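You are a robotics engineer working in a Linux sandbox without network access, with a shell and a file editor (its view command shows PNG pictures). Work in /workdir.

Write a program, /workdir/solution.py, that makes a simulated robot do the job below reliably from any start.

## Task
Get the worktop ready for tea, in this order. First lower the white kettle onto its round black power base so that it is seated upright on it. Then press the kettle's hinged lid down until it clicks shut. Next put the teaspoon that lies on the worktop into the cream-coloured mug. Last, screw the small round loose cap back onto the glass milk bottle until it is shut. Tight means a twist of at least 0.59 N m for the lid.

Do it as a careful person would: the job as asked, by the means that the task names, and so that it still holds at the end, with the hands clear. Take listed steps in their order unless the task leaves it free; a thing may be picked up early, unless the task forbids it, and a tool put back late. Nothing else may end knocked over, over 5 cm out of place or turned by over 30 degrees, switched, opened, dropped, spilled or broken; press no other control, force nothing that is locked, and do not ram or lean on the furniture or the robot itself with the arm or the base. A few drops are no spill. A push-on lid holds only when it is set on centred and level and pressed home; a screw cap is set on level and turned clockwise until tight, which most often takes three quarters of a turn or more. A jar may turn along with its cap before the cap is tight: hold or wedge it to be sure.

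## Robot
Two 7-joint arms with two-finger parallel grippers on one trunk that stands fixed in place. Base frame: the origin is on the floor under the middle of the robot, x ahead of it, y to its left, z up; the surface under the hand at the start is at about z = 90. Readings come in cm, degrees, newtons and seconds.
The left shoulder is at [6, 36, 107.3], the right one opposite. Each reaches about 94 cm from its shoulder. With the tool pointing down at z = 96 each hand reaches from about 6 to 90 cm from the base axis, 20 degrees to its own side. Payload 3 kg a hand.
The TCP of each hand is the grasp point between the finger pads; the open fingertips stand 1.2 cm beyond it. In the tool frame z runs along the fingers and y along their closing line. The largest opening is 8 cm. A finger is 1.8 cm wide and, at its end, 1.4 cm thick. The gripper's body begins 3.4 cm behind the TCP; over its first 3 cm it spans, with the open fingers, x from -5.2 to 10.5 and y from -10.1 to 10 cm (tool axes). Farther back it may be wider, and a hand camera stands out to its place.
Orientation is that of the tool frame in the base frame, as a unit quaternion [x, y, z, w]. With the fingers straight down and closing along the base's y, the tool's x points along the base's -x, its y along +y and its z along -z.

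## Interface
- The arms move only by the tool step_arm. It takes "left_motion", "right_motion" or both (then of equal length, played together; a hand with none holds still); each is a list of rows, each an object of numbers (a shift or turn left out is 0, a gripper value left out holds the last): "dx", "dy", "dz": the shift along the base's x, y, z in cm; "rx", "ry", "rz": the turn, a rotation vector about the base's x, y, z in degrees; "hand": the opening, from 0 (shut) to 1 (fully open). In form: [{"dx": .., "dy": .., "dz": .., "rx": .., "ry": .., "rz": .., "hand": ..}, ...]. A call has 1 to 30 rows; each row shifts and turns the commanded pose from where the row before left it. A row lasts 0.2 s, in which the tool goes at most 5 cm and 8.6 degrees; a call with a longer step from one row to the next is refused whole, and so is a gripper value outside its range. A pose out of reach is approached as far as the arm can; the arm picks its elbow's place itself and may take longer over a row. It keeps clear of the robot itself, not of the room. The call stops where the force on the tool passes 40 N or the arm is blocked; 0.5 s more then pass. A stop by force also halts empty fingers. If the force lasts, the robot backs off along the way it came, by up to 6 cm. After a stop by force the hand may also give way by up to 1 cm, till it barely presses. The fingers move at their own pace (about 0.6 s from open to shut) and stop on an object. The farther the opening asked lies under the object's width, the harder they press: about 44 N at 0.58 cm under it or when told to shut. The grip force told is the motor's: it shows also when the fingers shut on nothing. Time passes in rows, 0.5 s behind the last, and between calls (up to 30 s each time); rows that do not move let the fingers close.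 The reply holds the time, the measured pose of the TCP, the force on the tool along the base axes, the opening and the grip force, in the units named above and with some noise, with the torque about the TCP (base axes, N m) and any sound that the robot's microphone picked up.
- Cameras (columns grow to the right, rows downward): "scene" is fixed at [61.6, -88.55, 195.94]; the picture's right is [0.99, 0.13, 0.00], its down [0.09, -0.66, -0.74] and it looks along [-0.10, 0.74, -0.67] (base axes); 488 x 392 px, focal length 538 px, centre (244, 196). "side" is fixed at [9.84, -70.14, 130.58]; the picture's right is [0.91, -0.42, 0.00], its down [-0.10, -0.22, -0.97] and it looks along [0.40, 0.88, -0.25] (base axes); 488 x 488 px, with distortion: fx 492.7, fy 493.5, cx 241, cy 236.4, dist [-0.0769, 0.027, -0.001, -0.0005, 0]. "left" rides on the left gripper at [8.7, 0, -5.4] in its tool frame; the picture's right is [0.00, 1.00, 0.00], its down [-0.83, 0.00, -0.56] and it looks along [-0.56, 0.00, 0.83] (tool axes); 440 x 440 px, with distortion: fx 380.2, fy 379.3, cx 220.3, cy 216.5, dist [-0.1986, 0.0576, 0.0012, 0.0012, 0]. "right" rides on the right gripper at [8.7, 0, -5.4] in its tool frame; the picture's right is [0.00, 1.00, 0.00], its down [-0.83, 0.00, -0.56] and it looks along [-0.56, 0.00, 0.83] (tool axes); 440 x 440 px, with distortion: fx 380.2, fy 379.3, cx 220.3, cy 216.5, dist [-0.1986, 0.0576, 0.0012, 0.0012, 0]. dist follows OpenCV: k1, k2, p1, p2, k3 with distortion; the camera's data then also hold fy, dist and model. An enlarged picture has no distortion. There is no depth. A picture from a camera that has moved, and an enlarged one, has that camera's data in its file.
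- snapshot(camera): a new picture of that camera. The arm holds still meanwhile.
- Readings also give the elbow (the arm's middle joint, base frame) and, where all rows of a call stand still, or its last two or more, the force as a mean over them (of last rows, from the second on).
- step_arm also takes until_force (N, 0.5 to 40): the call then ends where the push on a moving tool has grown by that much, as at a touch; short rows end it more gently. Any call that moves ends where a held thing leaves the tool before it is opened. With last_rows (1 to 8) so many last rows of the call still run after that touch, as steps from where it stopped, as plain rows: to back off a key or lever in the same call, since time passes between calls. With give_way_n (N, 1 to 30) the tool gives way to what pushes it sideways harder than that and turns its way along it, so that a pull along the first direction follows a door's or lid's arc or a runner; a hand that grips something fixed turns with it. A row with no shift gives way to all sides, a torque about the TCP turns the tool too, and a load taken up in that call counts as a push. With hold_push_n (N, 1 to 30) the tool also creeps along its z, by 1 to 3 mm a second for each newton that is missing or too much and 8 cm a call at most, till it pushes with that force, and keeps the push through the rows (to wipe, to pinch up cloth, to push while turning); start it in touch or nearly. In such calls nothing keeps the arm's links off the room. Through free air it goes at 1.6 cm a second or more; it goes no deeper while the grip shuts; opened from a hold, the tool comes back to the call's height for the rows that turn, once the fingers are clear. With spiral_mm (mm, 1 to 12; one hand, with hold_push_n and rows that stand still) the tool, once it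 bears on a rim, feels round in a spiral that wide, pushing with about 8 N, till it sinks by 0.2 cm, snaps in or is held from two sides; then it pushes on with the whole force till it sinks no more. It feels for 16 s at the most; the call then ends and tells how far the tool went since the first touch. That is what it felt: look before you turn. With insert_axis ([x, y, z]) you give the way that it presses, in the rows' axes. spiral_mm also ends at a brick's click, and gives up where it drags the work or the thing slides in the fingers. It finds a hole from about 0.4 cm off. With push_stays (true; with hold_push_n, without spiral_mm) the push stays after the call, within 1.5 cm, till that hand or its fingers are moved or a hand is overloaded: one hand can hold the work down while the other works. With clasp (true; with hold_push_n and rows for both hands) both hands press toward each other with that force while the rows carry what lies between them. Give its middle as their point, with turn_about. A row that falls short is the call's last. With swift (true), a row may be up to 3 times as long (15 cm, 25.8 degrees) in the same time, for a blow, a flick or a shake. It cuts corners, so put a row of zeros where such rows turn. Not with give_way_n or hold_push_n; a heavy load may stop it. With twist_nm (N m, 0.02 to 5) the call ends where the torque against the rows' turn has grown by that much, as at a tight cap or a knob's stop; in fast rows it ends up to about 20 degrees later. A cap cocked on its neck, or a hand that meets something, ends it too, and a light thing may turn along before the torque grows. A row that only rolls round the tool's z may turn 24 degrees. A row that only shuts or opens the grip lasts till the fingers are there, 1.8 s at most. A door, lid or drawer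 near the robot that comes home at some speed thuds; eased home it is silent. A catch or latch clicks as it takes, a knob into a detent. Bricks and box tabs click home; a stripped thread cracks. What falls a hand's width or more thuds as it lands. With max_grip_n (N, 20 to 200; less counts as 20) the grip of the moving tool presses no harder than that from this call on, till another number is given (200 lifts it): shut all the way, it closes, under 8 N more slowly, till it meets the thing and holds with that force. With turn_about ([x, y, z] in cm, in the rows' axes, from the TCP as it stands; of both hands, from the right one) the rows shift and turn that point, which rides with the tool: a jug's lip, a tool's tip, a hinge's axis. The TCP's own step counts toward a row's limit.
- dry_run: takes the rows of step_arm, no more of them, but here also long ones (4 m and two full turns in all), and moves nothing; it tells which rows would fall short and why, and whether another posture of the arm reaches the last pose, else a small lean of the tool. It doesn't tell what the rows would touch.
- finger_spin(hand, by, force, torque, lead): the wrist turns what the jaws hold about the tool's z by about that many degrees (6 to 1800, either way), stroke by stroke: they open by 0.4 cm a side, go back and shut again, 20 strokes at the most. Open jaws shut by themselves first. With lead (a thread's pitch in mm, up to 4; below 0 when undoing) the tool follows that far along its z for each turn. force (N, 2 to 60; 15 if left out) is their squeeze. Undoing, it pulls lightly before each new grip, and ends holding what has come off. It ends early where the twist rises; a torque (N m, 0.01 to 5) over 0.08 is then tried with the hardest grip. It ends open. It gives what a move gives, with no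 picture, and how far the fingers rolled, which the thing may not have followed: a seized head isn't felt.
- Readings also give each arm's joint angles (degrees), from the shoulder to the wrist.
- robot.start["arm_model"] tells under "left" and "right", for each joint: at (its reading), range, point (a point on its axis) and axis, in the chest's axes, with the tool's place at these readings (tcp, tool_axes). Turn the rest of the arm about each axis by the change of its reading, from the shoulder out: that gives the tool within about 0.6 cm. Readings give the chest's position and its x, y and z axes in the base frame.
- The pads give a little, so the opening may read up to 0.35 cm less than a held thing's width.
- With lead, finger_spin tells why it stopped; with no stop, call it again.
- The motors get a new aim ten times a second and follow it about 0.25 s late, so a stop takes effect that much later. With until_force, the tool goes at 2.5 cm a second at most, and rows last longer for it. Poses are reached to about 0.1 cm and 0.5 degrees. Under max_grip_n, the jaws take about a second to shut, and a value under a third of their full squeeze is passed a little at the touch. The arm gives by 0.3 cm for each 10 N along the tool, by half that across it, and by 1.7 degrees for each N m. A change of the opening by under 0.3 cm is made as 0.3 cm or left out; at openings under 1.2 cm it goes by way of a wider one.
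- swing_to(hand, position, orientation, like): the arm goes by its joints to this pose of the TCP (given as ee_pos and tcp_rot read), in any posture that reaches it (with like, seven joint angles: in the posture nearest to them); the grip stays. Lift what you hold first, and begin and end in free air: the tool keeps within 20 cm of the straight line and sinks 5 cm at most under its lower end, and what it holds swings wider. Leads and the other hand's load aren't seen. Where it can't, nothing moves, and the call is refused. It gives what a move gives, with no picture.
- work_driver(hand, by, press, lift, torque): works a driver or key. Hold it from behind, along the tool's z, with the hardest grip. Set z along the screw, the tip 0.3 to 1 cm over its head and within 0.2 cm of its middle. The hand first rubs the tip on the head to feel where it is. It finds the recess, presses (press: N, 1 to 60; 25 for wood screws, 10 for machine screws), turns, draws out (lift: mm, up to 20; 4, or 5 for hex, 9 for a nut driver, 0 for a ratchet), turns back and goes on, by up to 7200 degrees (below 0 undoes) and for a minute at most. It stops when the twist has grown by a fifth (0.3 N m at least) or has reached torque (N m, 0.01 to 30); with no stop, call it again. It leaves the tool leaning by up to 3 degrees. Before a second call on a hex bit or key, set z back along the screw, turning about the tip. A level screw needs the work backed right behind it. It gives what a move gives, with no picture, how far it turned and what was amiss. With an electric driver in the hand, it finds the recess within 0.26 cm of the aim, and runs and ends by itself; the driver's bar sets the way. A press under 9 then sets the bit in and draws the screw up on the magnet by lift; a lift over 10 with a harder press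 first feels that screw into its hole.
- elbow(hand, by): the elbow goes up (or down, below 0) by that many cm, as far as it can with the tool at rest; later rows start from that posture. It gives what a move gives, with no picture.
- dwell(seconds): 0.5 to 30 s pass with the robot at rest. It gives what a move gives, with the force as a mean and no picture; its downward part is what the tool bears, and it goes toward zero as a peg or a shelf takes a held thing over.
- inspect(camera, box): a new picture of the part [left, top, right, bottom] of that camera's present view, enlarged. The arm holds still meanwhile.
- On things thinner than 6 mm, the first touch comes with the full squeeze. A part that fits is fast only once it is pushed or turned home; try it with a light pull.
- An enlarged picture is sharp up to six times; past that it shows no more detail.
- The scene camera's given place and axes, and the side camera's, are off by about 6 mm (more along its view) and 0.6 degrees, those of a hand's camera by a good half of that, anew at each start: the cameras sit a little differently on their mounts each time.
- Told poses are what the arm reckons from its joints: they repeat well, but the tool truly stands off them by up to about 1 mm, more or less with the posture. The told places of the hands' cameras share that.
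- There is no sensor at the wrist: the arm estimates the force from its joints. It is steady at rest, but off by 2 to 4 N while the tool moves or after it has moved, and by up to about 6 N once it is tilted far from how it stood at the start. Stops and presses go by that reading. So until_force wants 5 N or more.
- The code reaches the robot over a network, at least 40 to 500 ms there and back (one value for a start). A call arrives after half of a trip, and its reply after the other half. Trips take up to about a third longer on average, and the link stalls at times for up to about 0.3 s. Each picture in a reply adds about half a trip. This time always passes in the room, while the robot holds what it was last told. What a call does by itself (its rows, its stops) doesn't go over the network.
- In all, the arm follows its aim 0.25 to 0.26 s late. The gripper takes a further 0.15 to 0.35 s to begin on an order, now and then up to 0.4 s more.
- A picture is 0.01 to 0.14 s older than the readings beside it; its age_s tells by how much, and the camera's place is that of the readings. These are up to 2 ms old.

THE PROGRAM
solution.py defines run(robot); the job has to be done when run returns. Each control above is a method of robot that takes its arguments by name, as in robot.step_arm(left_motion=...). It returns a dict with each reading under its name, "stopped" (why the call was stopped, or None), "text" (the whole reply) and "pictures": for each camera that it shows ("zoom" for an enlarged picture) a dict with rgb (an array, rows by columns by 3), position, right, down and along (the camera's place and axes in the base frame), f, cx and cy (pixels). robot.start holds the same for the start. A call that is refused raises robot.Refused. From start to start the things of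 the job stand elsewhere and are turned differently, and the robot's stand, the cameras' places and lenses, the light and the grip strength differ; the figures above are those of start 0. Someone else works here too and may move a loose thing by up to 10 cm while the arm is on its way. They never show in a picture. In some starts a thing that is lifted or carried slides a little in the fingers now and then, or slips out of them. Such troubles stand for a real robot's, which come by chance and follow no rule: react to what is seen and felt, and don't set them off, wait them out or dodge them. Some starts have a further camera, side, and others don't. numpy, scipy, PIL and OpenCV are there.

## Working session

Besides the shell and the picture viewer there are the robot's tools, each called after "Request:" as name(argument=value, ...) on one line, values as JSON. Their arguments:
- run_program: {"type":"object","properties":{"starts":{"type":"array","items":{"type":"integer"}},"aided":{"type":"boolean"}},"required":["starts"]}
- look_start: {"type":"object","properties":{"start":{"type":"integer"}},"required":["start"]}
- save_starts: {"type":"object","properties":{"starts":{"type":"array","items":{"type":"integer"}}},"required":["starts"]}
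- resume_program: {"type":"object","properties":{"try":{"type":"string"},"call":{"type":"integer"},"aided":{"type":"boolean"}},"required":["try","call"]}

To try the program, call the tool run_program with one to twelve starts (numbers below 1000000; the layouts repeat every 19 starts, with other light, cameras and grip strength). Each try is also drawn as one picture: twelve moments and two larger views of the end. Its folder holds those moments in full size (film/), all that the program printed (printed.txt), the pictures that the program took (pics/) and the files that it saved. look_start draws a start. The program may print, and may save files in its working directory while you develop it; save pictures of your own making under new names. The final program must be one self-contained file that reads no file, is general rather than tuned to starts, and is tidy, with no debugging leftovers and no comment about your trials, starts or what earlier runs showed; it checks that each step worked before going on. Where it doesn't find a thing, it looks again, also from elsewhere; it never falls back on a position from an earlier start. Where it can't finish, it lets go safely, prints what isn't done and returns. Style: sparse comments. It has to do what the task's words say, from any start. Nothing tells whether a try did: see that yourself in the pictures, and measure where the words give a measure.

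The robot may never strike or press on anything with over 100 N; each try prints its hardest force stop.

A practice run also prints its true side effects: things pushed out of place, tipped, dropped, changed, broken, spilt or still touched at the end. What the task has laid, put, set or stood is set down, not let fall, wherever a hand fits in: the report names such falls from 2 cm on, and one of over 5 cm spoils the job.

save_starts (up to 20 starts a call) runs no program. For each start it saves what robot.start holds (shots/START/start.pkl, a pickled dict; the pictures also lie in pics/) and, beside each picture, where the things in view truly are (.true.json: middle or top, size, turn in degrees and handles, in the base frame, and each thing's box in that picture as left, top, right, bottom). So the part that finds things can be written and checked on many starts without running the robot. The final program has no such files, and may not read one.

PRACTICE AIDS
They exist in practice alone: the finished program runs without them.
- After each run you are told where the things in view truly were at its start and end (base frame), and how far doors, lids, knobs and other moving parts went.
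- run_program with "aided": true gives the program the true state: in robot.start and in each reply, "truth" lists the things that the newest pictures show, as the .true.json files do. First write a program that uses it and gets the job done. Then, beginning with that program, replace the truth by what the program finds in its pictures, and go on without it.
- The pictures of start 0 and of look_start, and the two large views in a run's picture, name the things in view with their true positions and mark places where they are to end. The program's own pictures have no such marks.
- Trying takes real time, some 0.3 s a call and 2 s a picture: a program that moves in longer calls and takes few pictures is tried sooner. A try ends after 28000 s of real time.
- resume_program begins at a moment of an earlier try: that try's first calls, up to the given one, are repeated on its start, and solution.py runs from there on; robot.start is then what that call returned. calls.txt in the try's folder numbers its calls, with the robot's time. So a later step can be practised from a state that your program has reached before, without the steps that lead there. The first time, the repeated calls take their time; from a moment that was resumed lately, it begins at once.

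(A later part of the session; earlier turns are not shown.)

```bash
cd /workdir; cat src/f_find.py src/c_rig.py src/d_picture.py
```

```text
# ---------------------------------------------------------------- finding things

STAY = 0.04


def agreements(picture, poses, points, tangents, width):
    """How well the picture's edges run along curves set at the poses, point by point, and which points are in view."""
    across, along, seen = picture.edges(apply(poses, points), tangents @ np.swapaxes(poses[..., :3, :3], -1, -2), width)
    return ((across - 3 * along) / (across + 3 * along + 0.012 ** 2)).clip(-0.3), seen


def alignment(picture, poses, points, tangents, width):
    agreement, seen = agreements(picture, poses, points, tangents, width)
    return (agreement * seen).sum(-1), seen.sum(-1)


def in_sight(points, eye, placed, depth=0.5):
    """Which points are not hidden from the eye by the solids."""
    steps = np.minimum(np.r_[1:10:1.0, 10:45:1.8][:, None, None], norm(eye - points)[:, None])
    return distance_to(placed, points + steps * unit(eye - points)).min(0) > -depth


def traced(picture, outline, pose, placed):
    points, tangents = outline.trace(apply(inv(pose), picture.eye))
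    shown = in_sight(apply(pose, points), picture.eye, placed) if placed else slice(None)
    return points[shown], tangents[shown]


def settle(pictures, outline, pose, placed, reach, arm=0.0):
    """Slides an outline over its level until it fits; with a lever arm it may turn as well."""
    first = pose
    for step in reach / 2.0 ** np.arange(1, 6):
        offsets = lattice(step, step, arm and np.degrees(step / arm))
        trials, score = pose @ upright(level(offsets), offsets[:, 2]), np.full(len(offsets), 1e-3)
        for picture in pictures:
            total, seen = picture.strength(trials, *traced(picture, outline, pose, placed),
                                           step * picture.scale(place(pose)))
            score += total / (seen + 5) * seen.mean()
        strayed = np.hypot(norm(place(trials) - place(first)), arm * np.radians(norm(turn_between(first, trials))))
        pose = trials[np.argmax(np.log(score) - STAY * (strayed / reach) ** 2)]
    return pose


def find_room(pictures):
    """The room's frame, from the worktop's front edge, the dark strip at its back and the left wall's foot."""
    angles, backs = np.meshgrid(np.arange(-70, 70.1, 1.0), np.arange(80, 150, 0.7))
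    poses = upright(TOP * UP, angles.ravel()) @ frame(xyz(backs.ravel(), 0, 0))
    y = np.arange(-50, 50, 3.0)
    score = 0
    for picture in pictures:
        score += 0.6 * alignment(picture, poses, xyz(-DEPTH - 0.3, y, 0), np.tile(LEFT, (len(y), 1)), 2.2)[0]
        (top, a), (strip, _), (wall, b) = (picture.colours(apply(poses, xyz(x, y, z)))
                                           for x, z in ((-2.5, 0), (-0.3, 0.4), (0, 2.8)))
        score += 3 * (np.clip((np.minimum(top, wall) - strip)[..., 0] / 0.5 - 0.6, 0, 1) * a * b).sum(-1)
    poses = poses[np.argmax(score)] @ frame(xyz(0, np.arange(45, 110, 0.4), 0))
    corner = stroke([(-DEPTH, 0, 0), (0, 0, 0), (0, 0, 40)], 2.0)
    score = sum(alignment(picture, poses, corner[:, :3], corner[:, 3:6], 1.4)[0] for picture in pictures)
    return poses[np.argmax(score)]


def worktop_tone(picture, room):
    tones, seen = picture.colours(apply(room, lattice(3, 5, 0, count=11) + [-37, -56, 0]))
    tones = tones[seen > 0.9] if (seen > 0.9).sum() > 5 else picture.tones[::9, ::9].reshape(-1, 4)
    return np.median(tones[tones[:, 0] >= np.percentile(tones[:, 0], 30)], 0) * [1, 1, 1, 0]


def marked(pictures, marks, poses, room):
    """How well the pictures show all the marks at each of the poses, up to 1."""
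    grounds, result = [worktop_tone(picture, room) for picture in pictures], 1.0
    for points, weights, (bad, good) in marks:
        total, count = 0, 0
        for picture, ground in zip(pictures, grounds):
            tones, seen = picture.colours(apply(poses, points))
            shown = np.clip(((tones - ground) @ weights - bad) / (good - bad), 0, 1)
            total, count = total + (shown * seen).sum(-1), count + seen.sum(-1)
        result = result * np.minimum(1, 0.15 + (total + 0.5) / (count + 1))
    return result


def response(chart, key, yaw):
    """How well the chart's edges follow a key curve that is turned by yaw, for each of its places."""
    half = int(norm(key[:, :2]).max() * chart.density) + 3
    cells = np.round(key[:, :3] @ turn(UP, yaw).T * chart.density).astype(int) + half
    kernel = np.zeros((2 * half + 1, 2 * half + 1, 3), np.float32)
    np.add.at(kernel, (cells[:, 1], cells[:, 0]), level(-heading(2 * (bearing(key[:, 3:6]) + yaw)), 1) / len(cells))
    cosine, sine, views = (cv2.filter2D(image, -1, blur(kernel[..., k], 0.8), borderType=cv2.BORDER_CONSTANT)
                           for k, image in enumerate(chart.section(float(key[:, 2].mean().round(1)))))
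    return (cosine + sine) / (views + 0.6)


def candidates(chart, kind):
    """Poses at which all the kind's keys fit the chart better than nearby, and how well."""
    best, best_yaw = np.full(chart.x.shape, -1.0), np.zeros(chart.x.shape)
    for yaw in np.arange(0, 360, 4 if len(kind.keys) > 1 else 360):
        score = np.min([response(chart, key, yaw) for key in kind.keys], 0)
        best_yaw[score > best] = yaw
        best = np.maximum(best, score)
    cells = np.nonzero((best == ndimage.maximum_filter(best, 7)) & (best > 0.03))
    return chart.pose @ upright(xyz(chart.x[cells], chart.y[cells], 0), best_yaw[cells]), best[cells]


def likeness(pictures, kind, pose, others):
    """How well the edges in the pictures follow the kind's outline at the pose, up to 1."""
    total, count = 0, 0
    for picture in pictures:
        edges = traced(picture, kind.outline, pose, others + [(pose, kind.solid)])
        agreement, seen = alignment(picture, pose, *edges, 0.08 * picture.scale(apply(pose, kind.keys[0][0, :3])))
        total, count = total + agreement, count + seen
    return total / (count + 12)


def best_turn(pictures, kind, pose, room):
    poses = pose @ upright((0, 0, 0), np.arange(0, 360, 8.0))
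    pictures = [picture for picture in pictures if picture.colours(apply(pose, kind.keys[0][:, :3]))[1].any()]
    score = 60.0 * len(pictures) * marked(pictures, kind.marks, poses, room) + np.zeros(len(poses))
    for picture, (k, trial) in itertools.product(pictures, enumerate(poses)):
        edges = traced(picture, kind.outline, trial, [(trial, kind.solid)])
        total, seen = alignment(picture, trial, *edges, 0.3 * picture.scale(place(pose)))
        score[k] += total - 0.25 * seen
    return poses[np.argmax(score)]


def fit(pictures, kind, pose, others):
    return settle(pictures, kind.outline, pose, others + [(pose, kind.solid)], 0.8, 7.0 * kind.turns)


def find(chart, kind, room, others):
    """The likeliest pose of a kind of thing on the worktop, and how sure it is, up to 1."""
    pictures, (poses, scores) = chart.pictures, candidates(chart, kind)
    spots = place(inv(room) @ poses)
    free = (spots[:, 0] > -DEPTH) & (distance_to([(room, FURNITURE), *others], place(poses) + 0.8 * UP) > 0)
    poses, scores, found = poses[free], scores[free], [(None, 0.0)]
    if not len(poses):
        return found[0]
    free_turn = kind.turns and len(kind.keys) == 1
    trials = poses[:, None] @ upright((0, 0, 0), np.arange(0, 360, 15 if free_turn else 360))
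    scores = scores * marked(pictures, kind.marks, trials, room).max(1)
    for k in np.argsort(-scores)[:4]:
        if scores[k] > 0.5 * scores.max():
            pose = fit(pictures, kind, best_turn(pictures, kind, poses[k], room) if free_turn else poses[k], others)
            found.append((pose, likeness(pictures, kind, pose, others) * marked(pictures, kind.marks, pose, room)))
    return max(found, key=lambda pair: pair[1])


def spoon_in_hand(picture, tool, held, rolled):
    """The tool's pose in the frame of a spoon that may have swivelled and slid between the pads; and how sure that is."""
    pitches, slides = (grid.ravel() for grid in np.meshgrid(np.arange(-10, 90, 2.0), np.arange(-0.4, 2.1, 0.2)))
    helds, scores = frame(xyz(-slides, 0, 0)) @ held @ frame(axes=turn(LEFT, pitches)), []
    for roll in (-90, 90) if rolled else (0,):
        spoons = tool @ inv(helds) @ frame(SPOON_GRIP, turn(AHEAD, roll) @ turn(LEFT, 7 * rolled)) @ frame(-SPOON_GRIP)
        total, seen = alignment(picture, spoons, SPOON_BOWL[:, :3], SPOON_BOWL[:, 3:6], 1.4)
        scores.append(total / (seen + 12))
    scores = np.max(scores, 0)
    return helds[np.argmax(scores - 0.01 * np.minimum(np.abs(pitches / 5) + np.abs(slides / 0.5), 4))], scores.max()


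def spoon_in_mug(picture, mug):
    """How surely the picture shows a spoon's handle that leans out of the mug, both within its mouth and beyond it."""
    azimuth, skew, pitch = np.meshgrid(np.arange(0, 360, 3.0), np.arange(-20, 21, 10.0), np.arange(55, 76, 5.0))
    spoons = upright((0, 0, 0), azimuth) @ frame((-3.3, 0, 9.5), turn(UP, skew) @ turn(LEFT, pitch)) @ frame(-SPOON_GRIP)
    handle, eye = KINDS["spoon"].keys[0], apply(inv(mug), picture.eye)
    points = apply(spoons, handle[:, :3])
    radius = norm(level(points + (eye - points) * (9.5 - points[..., 2:]) / (eye[2] - points[..., 2:])))
    agreement, seen = agreements(picture, mug @ spoons, handle[:, :3], handle[:, 3:6], 0.08 * picture.scale(place(mug)))
    parts = seen * [radius < 3.2, (radius > 4.3) & (points[..., 2] > 9.5)]
    return ((agreement * parts).sum(-1) / (parts.sum(-1) + 5)).min(0).max()


# ---------------------------------------------------------------- the robot

def partner(hand):
    return HANDS[1 - HANDS.index(hand)]


class Rig:
    """The robot's controls, in poses and postures."""
    clicks = 0

    def __init__(self, robot):
        self.robot, self.read, self.arms, self.mounts = robot, dict(robot.start), {}, {}
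        for hand in HANDS:
            data = self.read["pictures"][hand]
            self.arms[hand] = Arm(self.read["arm_model"][hand], np.array(self.read["chest position"]), hand == "left")
            self.mounts[hand] = true_mount(data, inv(self.pose(hand)) @ camera_pose(data), self.opening(hand))

    def call(self, name, **arguments):
        try:
            reply = getattr(self.robot, name)(**arguments)
        except self.robot.Refused as refusal:
            raise Trouble(f"{name} was refused: {refusal}") from refusal
        self.read.update(reply)
        self.clicks += "click" in str(reply.get("heard"))
        return reply

    def pose(self, hand):
        return frame(self.read[hand + "_ee_pos"], Rotation.from_quat(self.read[hand + "_tcp_rot"]).as_matrix())

    def joints(self, hand):
        return np.array(self.read[hand + "_joint angles"], float)

    def opening(self, hand):
        return self.read[hand + "_gripper_width"]

    def weight(self, hand):
        return -self.read[hand + "_force"][2]

    def twist(self, hand):
        return self.read[hand + "_wrist_torque"][2]

    def snapshot(self, hand):
        self.call("dwell", seconds=0.5)
        tool = self.pose(hand)
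        picture = Picture(self.call("snapshot", camera=hand)["pictures"][hand], tool @ self.mounts[hand])
        for side in (-1, 1):
            picture.blank(apply(tool, (FINGER_HULL + [0, self.opening(hand) / 2, 0]) * [1, side, 1]))
        return picture

    def rows(self, hand, rows, **options):
        return self.call("step_arm", **{hand + "_motion": rows}, **options)

    def grip(self, hand, opening):
        self.rows(hand, [{"hand": opening / 8}, {}, {}], max_grip_n=200)

    def glide(self, hand, path, step=3.0, angle=7.0, ease=0, **options):
        """Takes the tool along a path of poses; tells why it was stopped, if it was."""
        def rows_for(poses, slow):
            return np.concatenate([poses[:1], resample(poses, step, angle, slow)])

        path = rows_for(np.concatenate([self.pose(hand)[None], path.reshape(-1, 4, 4)]), 0)
        marks = np.linspace(0, len(path) - 1, -(-len(path) // (28 - ease)) + 1).astype(int)
        for a, b in itertools.pairwise(marks):
            poses = rows_for(path[a:b + 1], ease)
            changes = np.c_[np.diff(place(poses), axis=0), turn_between(poses[:-1], poses[1:])].round(4)
            rows = [dict(zip(("dx", "dy", "dz", "rx", "ry", "rz"), row)) for row in changes.tolist()]
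            stopped = self.rows(hand, rows, **options)["stopped"]
            if stopped:
                return stopped
        return None

    def move(self, hand, path, *pace, **options):
        stopped = self.glide(hand, path, *pace, **options)
        if stopped or norm(place(self.pose(hand)) - place(path.reshape(-1, 4, 4)[-1])) > 1.5:
            raise Trouble(f"the {hand} hand did not get where it should: {stopped}")

    def travel(self, hand, route):
        """Follows a route of postures in swings that each keep near their straight line."""
        arm = self.arms[hand]

        def straight(tips):
            return (norm(tips - np.linspace(tips[0], tips[-1], len(tips))).max() < 9
                    and tips[:, 2].min() > tips[[0, -1], 2].min() - 3)

        for a, b in itertools.pairwise(route):
            for count in itertools.count(int(np.abs(b - a).max() // 100) + 1):
                q = np.linspace(a, b, 8 * count + 1)
                if all(straight(place(arm.pose(q[8 * k:8 * k + 9]))) for k in range(count)):
                    break
            for stop, goal in zip(q[8::8], arm.pose(q[8::8])):
                reply = self.call("swing_to", hand=hand, position=place(goal).tolist(), like=stop.tolist(),
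                                  orientation=Rotation.from_matrix(goal[:3, :3]).as_quat().tolist())
                meant, reached = arm.balls(np.array([stop, self.joints(hand)]), HAND_BALLS)[0]
                if reply["stopped"] or norm(reached - meant).max() > 6:
                    raise Trouble(f"the {hand} arm left its way: {reply['stopped']}")


# ---------------------------------------------------------------- pictures

# Edges of a finger pad, as pairs of ends in the tool frame, with y counted from the pad's face.
PAD_EDGES = np.array([
    ((0.90, -0.045, 1.00), (0.90, 0.945, 1.02)), ((0.89, 1.003, 0.90), (0.89, 1.007, -0.51)),
    ((0.82, 0.909, -0.51), (-0.85, 0.901, -0.51)), ((-0.86, 0.888, -0.52), (-0.85, 0.092, -0.50)),
    ((-0.87, 0.060, -0.50), (-0.87, 0.048, 0.12)), ((-0.49, -0.111, 0.48), (0.01, -0.293, 0.54))])
FINGER_HULL = np.array([(x, y, z) for x in (-1.1, 1.1)
                        for y, z in ((-0.4, 1.2), (1.7, 1.2), (-0.4, -0.6), (1.3, -3), (3.2, -3))])


def sample(image, pixels):
    """Bilinear values of an image at pixels (..., 2)."""
    flat = pixels.reshape(-1, 2).astype(np.float32)
    padded = np.resize(flat, (len(flat) // 512 + 1, 512, 2))
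    values = cv2.remap(image, padded, None, cv2.INTER_LINEAR, borderMode=cv2.BORDER_REPLICATE)
    return values.reshape((-1,) + image.shape[2:])[:len(flat)].reshape(pixels.shape[:-1] + image.shape[2:])


def blur(image, sigma):
    return cv2.GaussianBlur(image, (0, 0), sigma)


def tensor(tones, sigma):
    """Squared gradients (xx, xy, yy) of an image without its soft shading, summed over the colours."""
    smooth = blur(tones[..., :3], sigma) - blur(tones[..., :3], 3 * sigma)
    gx, gy = (cv2.Scharr(smooth, cv2.CV_32F, *order, scale=sigma / 32) for order in ((1, 0), (0, 1)))
    return np.stack([(gx * gx).sum(-1), (gx * gy).sum(-1), (gy * gy).sum(-1)], -1)


def lattice(*steps, count=2):
    """Offsets on a regular grid; a step of zero leaves that axis out."""
    return np.array(list(itertools.product(*(np.arange(-count, count + 1) * s if s else [0.0] for s in steps))))


class Picture:
    """A picture with its camera's pose; its tones are log brightness, redness, blueness and roughness."""

    def __init__(self, data, pose):
        self.pose, self.eye = pose, place(pose)
        self.focal = np.array([data["f"], data.get("fy", data["f"])])
        self.centre = np.array([data["cx"], data["cy"]])
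        self.lens = data.get("dist", [0.0] * 5)
        red, green, blue = np.log(np.moveaxis(data["rgb"], -1, 0).astype(np.float32) + 12)
        tones = np.stack([(red + 2 * green + blue) / 4, red - green, blue - (red + green) / 2], -1)
        energy = tensor(tones, 1.0)[..., ::2].sum(-1)
        self.tones = np.dstack([tones, blur(energy / (energy + 0.016 ** 2), 1.0)])
        self.usable = np.pad(np.ones(np.array(red.shape) - 6, np.float32), 3)
        self.tensors = {}

    def pixels(self, points):
        local = (points - self.eye) @ self.pose[:3, :3]
        depth = np.maximum(local[..., 2], 0.01)
        x, y = local[..., 0] / depth, local[..., 1] / depth
        k1, k2, p1, p2, k3 = self.lens
        r2 = np.minimum(x * x + y * y, 1.5)
        gain = 1 + r2 * (k1 + r2 * (k2 + r2 * k3))
        bent = np.stack([x * gain + 2 * p1 * x * y + p2 * (r2 + 2 * x * x),
                         y * gain + 2 * p2 * x * y + p1 * (r2 + 2 * y * y)], -1)
        return np.clip(bent * self.focal + self.centre, -999, 1999)

    def scale(self, point):
        """Pixels to a centimetre at a point."""
        return self.focal[0] / norm(point - self.eye)

    def blank(self, corners):
        cv2.fillConvexPoly(self.usable, cv2.convexHull(self.pixels(corners).astype(np.int32)), 0)

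    def colours(self, points):
        """Tones at points, and which of the points are in view."""
        pixels = self.pixels(points)
        return sample(self.tones, pixels), sample(self.usable, pixels)

    def edges(self, points, tangents, width):
        """Squared gradient across and along curves at their points, and which points are in view."""
        sigma = min((0.9, 1.4, 2.2, 3.5, 5.5), key=lambda s: abs(s - width))
        if sigma not in self.tensors:
            self.tensors[sigma] = tensor(self.tones, sigma)
        pixels = self.pixels(points)
        u, v = np.moveaxis(unit(self.pixels(points + 0.05 * tangents) - pixels), -1, 0)
        xx, xy, yy = np.moveaxis(sample(self.tensors[sigma], pixels), -1, 0)
        along = np.maximum(xx * u * u + 2 * xy * u * v + yy * v * v, 0)
        return np.maximum(xx + yy - along, 0), along, sample(self.usable, pixels)

    def strength(self, poses, points, tangents, width):
        """How strong the edges are under curves set at each of the poses; made to be climbed."""
        across, _, seen = self.edges(apply(poses, points), tangents @ np.swapaxes(poses[..., :3, :3], -1, -2), width)
        return (np.log1p(across / 0.012 ** 2) * seen).sum(-1), seen.sum(-1)


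def camera_pose(data):
    axes = np.array([data["right"], data["down"], data["along"]]).T
    return frame(data["position"], Rotation.from_matrix(axes).as_matrix())


def true_mount(data, mount, opening):
    """Where a hand's camera really sits on the tool, from the finger pads in its picture."""
    ends = PAD_EDGES + [0, opening / 2, 0]
    ends = np.concatenate([ends, ends * [1, -1, 1]])
    lines = [polyline(pair, 0.12)[1:-1] for pair in ends]
    points = np.vstack(lines)
    tangents = np.vstack([np.tile(unit(b - a), (len(line), 1)) for (a, b), line in zip(ends, lines)])
    for step, count in ((0.13, 6), (0.06, 2), (0.03, 2), (0.012, 2)):
        offsets = lattice(step, step, 1.7 * step, 5 * step * (count == 2), count=count)
        trials = mount @ upright(offsets[:, :3], offsets[:, 3])
        total, seen = Picture(data, mount).strength(mount @ inv(trials), points, tangents, 25 * step + 0.6)
        mount = trials[np.argmax(total / (seen + 10))]
    return mount


class Chart:
    """Level sections through the room as the pictures show them, on a grid around a pose."""

    def __init__(self, pictures, pose, extents, density):
        self.pictures, self.pose, self.density = pictures, pose, density
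        self.x, self.y = np.meshgrid(*(np.arange(-extent, extent, 1 / density) for extent in extents))
        self.sections = {}

    def section(self, height):
        """Edge directions (cosine and sine of twice the normal's angle) summed over the pictures, and their count."""
        if height not in self.sections:
            points, total = apply(self.pose, xyz(self.x, self.y, height)), 0
            for picture in self.pictures:
                tones, seen = picture.colours(points)
                xx, xy, yy = np.moveaxis(tensor(tones, 1.0), -1, 0)
                energy = xx + yy + 0.015 ** 2
                total = total + np.array([xx - yy, 2 * xy, energy]) / energy * cv2.erode(seen, np.ones((5, 5)))
            self.sections[height] = total
        return self.sections[height]
```

```bash
cd /workdir; cat src/a_head.py src/b_arm.py
```

```text
"""Tea things: seat the kettle, shut its lid, put the teaspoon in the mug, cap the milk bottle.

Lengths are in cm, angles in degrees, forces in N. Poses are 4 x 4 matrices in the robot's base
frame, and most helpers take whole batches of them.
"""
import itertools
from collections import namedtuple
from contextlib import contextmanager, suppress

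import cv2
import numpy as np
from numpy.linalg import inv
from scipy import ndimage
from scipy.spatial import KDTree
from scipy.spatial.transform import Rotation

TOP = 90.0
AHEAD, LEFT, UP = np.eye(3)
HANDS = ("left", "right")
RNG = np.random.default_rng(1)


class Trouble(Exception):
    """A step did not go as planned."""


# ---------------------------------------------------------------- geometry

def norm(v):
    return np.sqrt(np.einsum("...i,...i", v, v))


def unit(v):
    v = np.asarray(v, float)
    return v / np.maximum(norm(v), 1e-9)[..., None]


def xyz(x, y, z):
    return np.stack(np.broadcast_arrays(x, y, z), -1).astype(float)


def heading(angle):
    return xyz(np.cos(np.radians(angle)), np.sin(np.radians(angle)), 0)


def bearing(v):
    return np.degrees(np.arctan2(v[..., 1], v[..., 0]))


def wrap(angle):
    return (angle + 180.0) % 360.0 - 180.0


def level(v, z=0.0):
    return xyz(v[..., 0], v[..., 1], z)


def spin(vector):
    """Rotation matrix of a rotation vector."""
    angle = np.radians(norm(vector))[..., None, None]
    cross = np.cross(np.eye(3), unit(vector)[..., None, :])
    return np.eye(3) + np.sin(angle) * cross + (1 - np.cos(angle)) * (cross @ cross)


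def turn(axis, angle):
    return spin(np.asarray(angle, float)[..., None] * axis)


def turn_between(a, b):
    """Rotation vector that takes the orientation of pose a to that of pose b."""
    m = b[..., :3, :3] @ np.swapaxes(a[..., :3, :3], -1, -2)
    sine = xyz(m[..., 2, 1] - m[..., 1, 2], m[..., 0, 2] - m[..., 2, 0], m[..., 1, 0] - m[..., 0, 1])
    return unit(sine) * np.degrees(np.arctan2(norm(sine), np.einsum("...ii", m) - 1))[..., None]


def frame(position=(0, 0, 0), axes=np.eye(3)):
    T = np.zeros(np.broadcast_shapes(np.shape(position)[:-1], axes.shape[:-2]) + (4, 4))
    T[..., :3, :3], T[..., :3, 3], T[..., 3, 3] = axes, position, 1
    return T


def upright(position, yaw=0.0):
    return frame(position, turn(UP, yaw))


def place(T):
    return T[..., :3, 3]


def yaw_of(T):
    return bearing(T[..., :3, 0])


def apply(T, points):
    """Points (..., n, 3) or one point, taken out of the frames T."""
    points = np.asarray(points, float)
    moved = points @ np.swapaxes(T[..., :3, :3], -1, -2)
    return moved + (place(T) if points.ndim == 1 else place(T)[..., None, :])


def shifted(T, by):
    return frame(place(T) + by, T[..., :3, :3])


def lifted(T, height):
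    return shifted(T, xyz(0, 0, height))


def backed(T, distance):
    return shifted(T, -np.asarray(distance)[..., None] * T[..., :3, 2])


def tool_pose(position, azimuth, lean=0.0, roll=0.0):
    """Fingers lean from straight down toward the azimuth; at roll 0 the camera is on the underside."""
    return frame(position, turn(UP, azimuth) @ turn(LEFT, 180 - np.asarray(lean)) @ turn(UP, roll))


def blend(a, b, count):
    """Poses (..., count, 4, 4) on the straight way from a, which is left out, to b."""
    part = np.arange(1, count + 1)[:, None] / count
    return frame(place(a)[..., None, :] + part * (place(b) - place(a))[..., None, :],
                 spin(part * turn_between(a, b)[..., None, :]) @ a[..., None, :3, :3])


def chain(first, *legs):
    """A path from the first pose through legs (pose, count of steps)."""
    parts = [first[..., None, :, :]]
    for goal, count in legs:
        parts.append(blend(parts[-1][..., -1, :, :], goal, count))
    batch = np.broadcast_shapes(*(part.shape[:-3] for part in parts))
    return np.concatenate([np.broadcast_to(part, batch + part.shape[-3:]) for part in parts], -3)


def resample(path, step, angle, ease=0):
    """Poses along a path, at most step and angle apart, with some slower ones at either end."""
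    shifts, turns = np.diff(place(path), axis=0), turn_between(path[:-1], path[1:])
    marks = np.r_[0, np.cumsum(np.maximum(norm(shifts) / step, norm(turns) / angle) + 1e-6)]
    rows = np.arange(int(np.ceil(marks[-1])) + ease)
    speed = np.minimum(np.minimum(rows + 1, len(rows) - rows), ease + 1)
    at = np.interp(np.cumsum(speed) / speed.sum() * marks[-1], marks, np.arange(len(marks)))
    leg = np.minimum(at.astype(int), len(shifts) - 1)
    part = (at - leg)[:, None]
    return frame(place(path)[leg] + part * shifts[leg], spin(part * turns[leg]) @ path[leg, :3, :3])


def spacing(a, b):
    """Distances between all points of a and all points of b."""
    square = (a * a).sum(-1)[..., None] + (b * b).sum(-1)[..., None, :] - 2 * a @ np.swapaxes(b, -1, -2)
    return np.sqrt(np.maximum(square, 0))


def polyline(corners, step):
    """Evenly spread points along a line through the corners; further columns are interpolated too."""
    corners = np.array(corners, float)
    marks = np.r_[0, np.cumsum(norm(np.diff(corners[:, :3], axis=0)))]
    at = np.linspace(0, marks[-1], int(marks[-1] / step) + 2)
    return np.stack([np.interp(at, marks, column) for column in corners.T], -1)


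def draw(low, high, count):
    return RNG.uniform(low, high, count)


# ---------------------------------------------------------------- the arms

# Balls (joint, x, y, z, radius) that cover the right arm at zero readings, from its shoulder.
LINK_BALLS = np.array([
    (1, 0, -7.5, 0, 6.0), (1, 0, -2, -6, 6.5), (1, 0, 0, -14, 6.5), (1, 0, 0, -24, 8.0),
    (2, 0, 7.5, 0, 6.0), (2, 0, 3, 6, 6.5), (2, 0, 0, 13, 6.2), (2, 0, 0, 19, 6.2),
    (3, 1, 1, 25, 6.2), (3, 5, 3.5, 29, 6.0), (3, 8.2, 6, 31.6, 5.8),
    (4, 8.2, -6, 31.6, 5.8), (4, 8.2, 0, 31.6, 5.8), (4, 4, -3.5, 35, 6.0), (4, 0.3, -0.5, 40, 6.2),
    (5, 0, 0.5, 47, 6.2), (5, 0, 5, 52, 4.8), (5, 0, 7.7, 57, 3.8), (5, 0, 8.7, 62.5, 4.0),
    (5, 0, 8.2, 70, 5.2), (5, 0, 3, 70, 5.5),
    (6, 0, -1, 70, 5.2), (6, -8.8, 0, 66, 5.0), (6, -7.5, 0, 71, 5.4), (7, -8.8, 0, 77, 4.8)], float)
# Balls (x, y, z, radius) in the tool frame: hand body, wrist buttons, camera and its mount.
HAND_BALLS = np.array(
    [(0, y, -5.6, 2.2) for y in np.linspace(-8.2, 8.2, 7)]
    + [(0, y, -8.0, 3.0) for y in np.linspace(-7.6, 7.6, 5)]
    + [(0, 6.2, -12.2, 3.0), (0, -6.2, -12.2, 3.0), (9.0, 0, -5.8, 2.0), (6.0, 0, -7.8, 1.4)]
    + [(-4.0, y, z, 1.5) for y in (-1.0, 1.0) for z in (-5.6, -7.6)], float)
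LINKS, BODY = len(LINK_BALLS), len(LINK_BALLS) + len(HAND_BALLS)
REST = np.array([0.0, -32.0, 0.0, 105.0, 0.0, 100.0, 0.0])


def finger_balls(opening):
    return np.array([(0, s * (opening / 2 + y), z, r) for s in (-1, 1)
                     for y, z, r in ((0.7, 0.3, 1.0), (1.2, -2.0, 1.4))], float)


class Arm:
    """Kinematics of one arm, for many postures at once."""

    def __init__(self, model, chest, mirrored):
        self.low, self.high = np.array(model["range"], float).T
        self.axes = unit(model["axis"])
        self.points = np.array(model["point"], float) + chest
        self.shoulder = self.points[0].copy()
        tcp = frame(np.array(model["tcp"]) + chest, Rotation.from_matrix(np.array(model["tool_axes"]).T).as_matrix())
        links = self.links(-np.array(model["at"], float)[None])[0]
        self.axes = np.einsum("jab,jb->ja", links[:, :3, :3], self.axes)
        self.points = np.array([apply(T, p) for T, p in zip(links, self.points)])
        self.tcp = links[6] @ tcp
        self.ball_link = LINK_BALLS[:, 0].astype(int) - 1
        self.ball_place = LINK_BALLS[:, 1:4] * [1, -1 if mirrored else 1, 1] + self.shoulder
        stock = RNG.uniform(np.maximum(self.low + 8, -150), np.minimum(self.high - 8, 195), (100000, 7))
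        poses = np.concatenate([self.pose(part) for part in np.split(stock, 20)])
        useful = (np.abs(place(poses)[:, 2] - TOP - 25) < 35) & (place(poses)[:, 0] > -10) & (poses[:, 2, 2] < 0.4)
        self.stock, self.index = stock[useful], KDTree(np.c_[place(poses), 20 * poses[:, :3, 2]][useful])

    def links(self, q):
        K = np.cross(np.eye(3), self.axes[:, None, :])
        twist = frame(-(K @ self.points[..., None])[..., 0], K)
        twist[:, 3, 3] = 0
        a = np.radians(q)[..., None, None]
        T = np.eye(4) + np.sin(a) * twist + (1 - np.cos(a)) * (twist @ twist)
        for j in range(1, 7):
            T[:, j] = T[:, j - 1] @ T[:, j]
        return T

    def pose(self, q):
        return self.links(np.reshape(q, (-1, 7)))[:, 6].reshape(np.shape(q)[:-1] + (4, 4)) @ self.tcp

    def solve(self, goals, q, rounds=30, damping=0.05):
        """Damped least squares from the postures q; gives the postures and which of them arrived."""
        q, busy = np.array(q, float), np.arange(len(q))
        for _ in range(rounds):
            links = self.links(q[busy])
            tool = links[:, 6] @ self.tcp
            miss = np.c_[(place(goals[busy]) - place(tool)) / 30, np.radians(turn_between(tool, goals[busy]))]
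            far = norm(miss) > 1.5e-3
            busy, links, tool, miss = busy[far], links[far], tool[far], miss[far]
            if not len(busy):
                break
            axes = (links[..., :3, :3] @ self.axes[..., None])[..., 0]
            points = (links[..., :3, :3] @ self.points[..., None])[..., 0] + place(links)
            Jt = np.concatenate([np.cross(axes, place(tool)[:, None] - points) / 30, axes], -1)
            miss *= np.minimum(1, 0.6 / norm(miss))[:, None]
            step = Jt @ np.linalg.solve(Jt.transpose(0, 2, 1) @ Jt + damping ** 2 * np.eye(6), miss[..., None])
            q[busy] = np.clip(q[busy] + np.degrees(step[..., 0]), self.low, self.high)
        return q, ~np.isin(np.arange(len(q)), busy)

    def seeds(self, goals):
        """For each goal, one of the stored postures that bring the tool near it."""
        near = self.index.query(np.c_[place(goals), 20 * goals[:, :3, 2]], 12)[1]
        q = self.stock[near[np.arange(len(goals)), RNG.integers(0, 12, len(goals))]]
        poses, middle = self.pose(q), (self.low[6] + self.high[6]) / 2
        roll = bearing((inv(poses) @ goals)[:, :3, 0]) * np.sign(self.axes[6] @ self.tcp[:3, 2])
        q[:, 6] = np.clip(middle + wrap(q[:, 6] + roll - middle), self.low[6], self.high[6])
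        return q

    def slack(self, q):
        return np.minimum(q - self.low, self.high - q).min(-1)

    def balls(self, q, riding):
        """Centres (posture, ball, xyz) and radii of the links' balls, then of those riding on the tool."""
        links = self.links(q)
        own = links[:, self.ball_link]
        centres = (own[..., :3, :3] @ self.ball_place[..., None])[..., 0] + place(own)
        return (np.concatenate([centres, apply(links[:, 6] @ self.tcp, riding[:, :3])], 1),
                np.r_[LINK_BALLS[:, 4], riding[:, 3]])


# ---------------------------------------------------------------- obstacles and path planning

class Solid:
    """Boxes (three ranges), upright cylinders (x, y, radius, low, high) and balls (x, y, z, radius)."""

    def __init__(self, boxes=(), cylinders=(), balls=()):
        self.boxes = np.array(boxes, float).reshape(-1, 3, 2)
        self.cylinders = np.array(cylinders, float).reshape(-1, 5)
        self.balls = np.array(balls, float).reshape(-1, 4)
        hoops = [np.c_[[x, y, z] + (r - 1) * heading(np.arange(0, 360, 25)), np.ones(15)]
                 for x, y, r, low, high in self.cylinders for z in np.arange(low + 1, high, 3.0)]
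        self.shell = np.vstack(hoops + [self.balls])
        corners = np.vstack([self.boxes[..., 0], self.boxes[..., 1], self.shell[:, :3] - self.shell[:, 3:] - 3,
                             self.shell[:, :3] + self.shell[:, 3:] + 3])
        self.bounds = corners.min(0) - 12, corners.max(0) + 12

    def distance(self, points):
        """Distance of points from the surface, negative inside; only near ones are told exactly."""
        result = np.full(points.shape[:-1], 20.0)
        near = ((points > self.bounds[0]) & (points < self.bounds[1])).all(-1)
        points, best = points[near], result[near]
        for box in self.boxes:
            out = np.abs(points - box.mean(1)) - (box[:, 1] - box[:, 0]) / 2
            best = np.minimum(best, norm(np.maximum(out, 0)) + np.minimum(out.max(-1, initial=-99), 0))
        for x, y, radius, low, high in self.cylinders:
            side = np.hypot(points[:, 0] - x, points[:, 1] - y) - radius
            end = np.abs(points[:, 2] - (low + high) / 2) - (high - low) / 2
            best = np.minimum(best, np.hypot(side.clip(0), end.clip(0)) + np.minimum(np.maximum(side, end), 0))
        if len(self.balls):
            best = np.minimum(best, (spacing(points, self.balls[:, :3]) - self.balls[:, 3]).min(-1))
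        result[near] = best
        return result


def distance_to(placed, points):
    """Distance of points from the nearest of some solids, each given as (pose, solid)."""
    return np.min([solid.distance(apply(inv(pose), points)) for pose, solid in placed], 0)


Plan = namedtuple("Plan", "index posture score")
Task = namedtuple("Task", "solid poses")


class Space:
    """The room that one arm and its hand have among the obstacles and over the worktop."""

    def __init__(self, arm, posture, obstacles, worktop, opening):
        self.arm, self.posture, self.obstacles, self.worktop = arm, posture, obstacles, worktop
        self.riding, self.pits = np.vstack([HAND_BALLS, finger_balls(opening)]), []

    def laden(self, balls, pits):
        """Adds a small load, which is not to be taken into the pits."""
        self.riding, self.pits = np.vstack([self.riding, balls]), pits
        return self

    def gaps(self, centres, radii, body, task):
        """Least gap of balls; at a task only the first so many keep off the worktop and its thing.

        Gaps to these two count for more, as their places are known best."""
        least = (distance_to(self.obstacles, centres) - radii).min(-1)
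        if task is not None:
            centres, radii = centres[..., :body, :], radii[:body]
            least = np.minimum(least, 2.5 * (task.solid.distance(apply(inv(task.poses), centres)) - radii).min(-1) + 0.5)
        return np.minimum(least, 1.5 * (distance_to([self.worktop], centres) - radii).min(-1))

    def clearance(self, q, task=None):
        """Least gap for each posture; the arm's links count with an extra margin."""
        centres, radii = self.arm.balls(q.reshape(-1, 7), self.riding)
        padded = radii + (np.arange(len(radii)) < LINKS)
        least = self.gaps(centres[:, 4:].reshape(q.shape[:-1] + (-1, 3)), padded[4:], BODY - 4, task)
        for near, far, margin in ((slice(0, 8), slice(19, None), 1.5), (slice(8, 19), slice(LINKS, None), -1.0)):
            own = spacing(centres[:, near], centres[:, far]) - radii[near, None] - radii[far]
            least = np.minimum(least, own.min((1, 2)).reshape(least.shape) - margin)
        if self.pits:
            least = np.minimum(least, distance_to(self.pits, centres[:, -1]).reshape(least.shape))
        return least

    def passable(self, paths, task, need=0.4):
        """The numbers of the paths along which the hand alone has room."""
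        index = np.flatnonzero(norm(place(paths) - self.arm.shoulder).max(1) < 100)
        for step in RNG.permutation(paths.shape[1]):
            here = task and Task(task.solid, np.broadcast_to(task.poses, paths.shape)[index, step])
            centres = apply(paths[index, step], self.riding[:, :3])
            index = index[self.gaps(centres, self.riding[:, 3], len(HAND_BALLS), here) > need]
        return index

    def sift(self, paths, task=None, merit=0.0, tries=600, need=0.4, thrift=0.004):
        """Ranks the tool paths (path, step) that the arm can follow, each with a posture to start in.

        A task gives the solid that is handled and its pose at every step. Thrift favours postures near the present one."""
        index = self.passable(paths, task, need)
        if not len(index):
            return []
        index = np.resize(RNG.permutation(index), tries)
        q = self.arm.seeds(paths[index, 0])
        q[::4] = self.posture + RNG.normal(0, 12, q[::4].shape)
        q, fine = self.arm.solve(paths[index, 0], q)
        index, track, stride = index[fine], q[fine, None], np.zeros(fine.sum())
        for step in range(1, paths.shape[1]):
            q, fine = self.arm.solve(paths[index, step], track[:, -1], rounds=7, damping=0.02)
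            stride = np.maximum(stride, np.abs(q - track[:, -1]).max(1, initial=0))
            fine &= stride < 28
            index, track, stride = index[fine], np.concatenate([track, q[:, None]], 1)[fine], stride[fine]
        if not len(index):
            return []
        gap = self.clearance(track, task and Task(task.solid, np.broadcast_to(task.poses, paths.shape)[index]))
        slack = self.arm.slack(track).min(1)
        score = (np.minimum(gap.min(1), 3) + 0.3 * np.minimum(gap, 4).mean(1) + 0.12 * np.minimum(slack, 18)
                 - 0.05 * stride + np.broadcast_to(merit, len(paths))[index]
                 - thrift * norm(track[:, 0] - self.posture) - 0.003 * norm(track[:, 0, :5] - REST[:5]))
        return [Plan(index[i], track[i, 0], score[i]) for i in np.argsort(-score) if gap[i].min() > need and slack[i] > 4]

    def route(self, goal, margin=2.5, rounds=700):
        """Postures that lead to the goal by straight joint moves (bidirectional RRT), or None."""
        start = self.posture
        ends = self.clearance(np.array([start, goal])) - 0.15

        def free(a, b):
            q = np.linspace(a, b, int(np.abs(b - a).max() / 2.0) + 2)
            need = np.minimum(ends[0] + 0.08 * norm(q - start), ends[1] + 0.08 * norm(q - goal))
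            return (self.clearance(q) >= np.minimum(need, margin)).all()

        def grow(tree, target):
            nodes, parents = tree
            i = int(np.argmin(norm(np.array(nodes) - target)))
            way = target - nodes[i]
            new = nodes[i] + way * min(1.0, RNG.uniform(15, 70) / max(norm(way), 1e-6))
            if not free(nodes[i], new):
                return None
            nodes.append(new)
            parents.append(i)
            return new

        def branch(tree):
            i, out = len(tree[0]) - 1, []
            while i >= 0:
                out.append(tree[0][i])
                i = tree[1][i]
            return out

        if free(start, goal):
            return [start, goal]
        trees = [([start], [-1]), ([goal], [-1])]
        for k in range(rounds):
            target = start + RNG.uniform() * (goal - start) + RNG.normal(0, 30 + 0.1 * k, 7)
            reached = new = grow(trees[k % 2], np.clip(target, self.arm.low + 4, self.arm.high - 4))
            while reached is not None:
                reached = grow(trees[1 - k % 2], new)
                if reached is not None and norm(reached - new) < 1e-6:
                    return self.shorten(branch(trees[0])[::-1] + branch(trees[1])[1:], free)
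        return None

    @staticmethod
    def shorten(path, free):
        for _ in range(30):
            if len(path) < 3:
                break
            i, j = np.sort(RNG.choice(len(path) - 1, 2, replace=False))
            a, b = (path[k] + RNG.uniform() * (path[k + 1] - path[k]) for k in (i, j))
            if free(a, b):
                path = path[:i + 1] + [a, b] + path[j + 1:]
        out, i = [path[0]], 0
        while i < len(path) - 1:
            i = next(j for j in range(len(path) - 1, i, -1) if j == i + 1 or free(path[i], path[j]))
            out.append(path[i])
        return out
```

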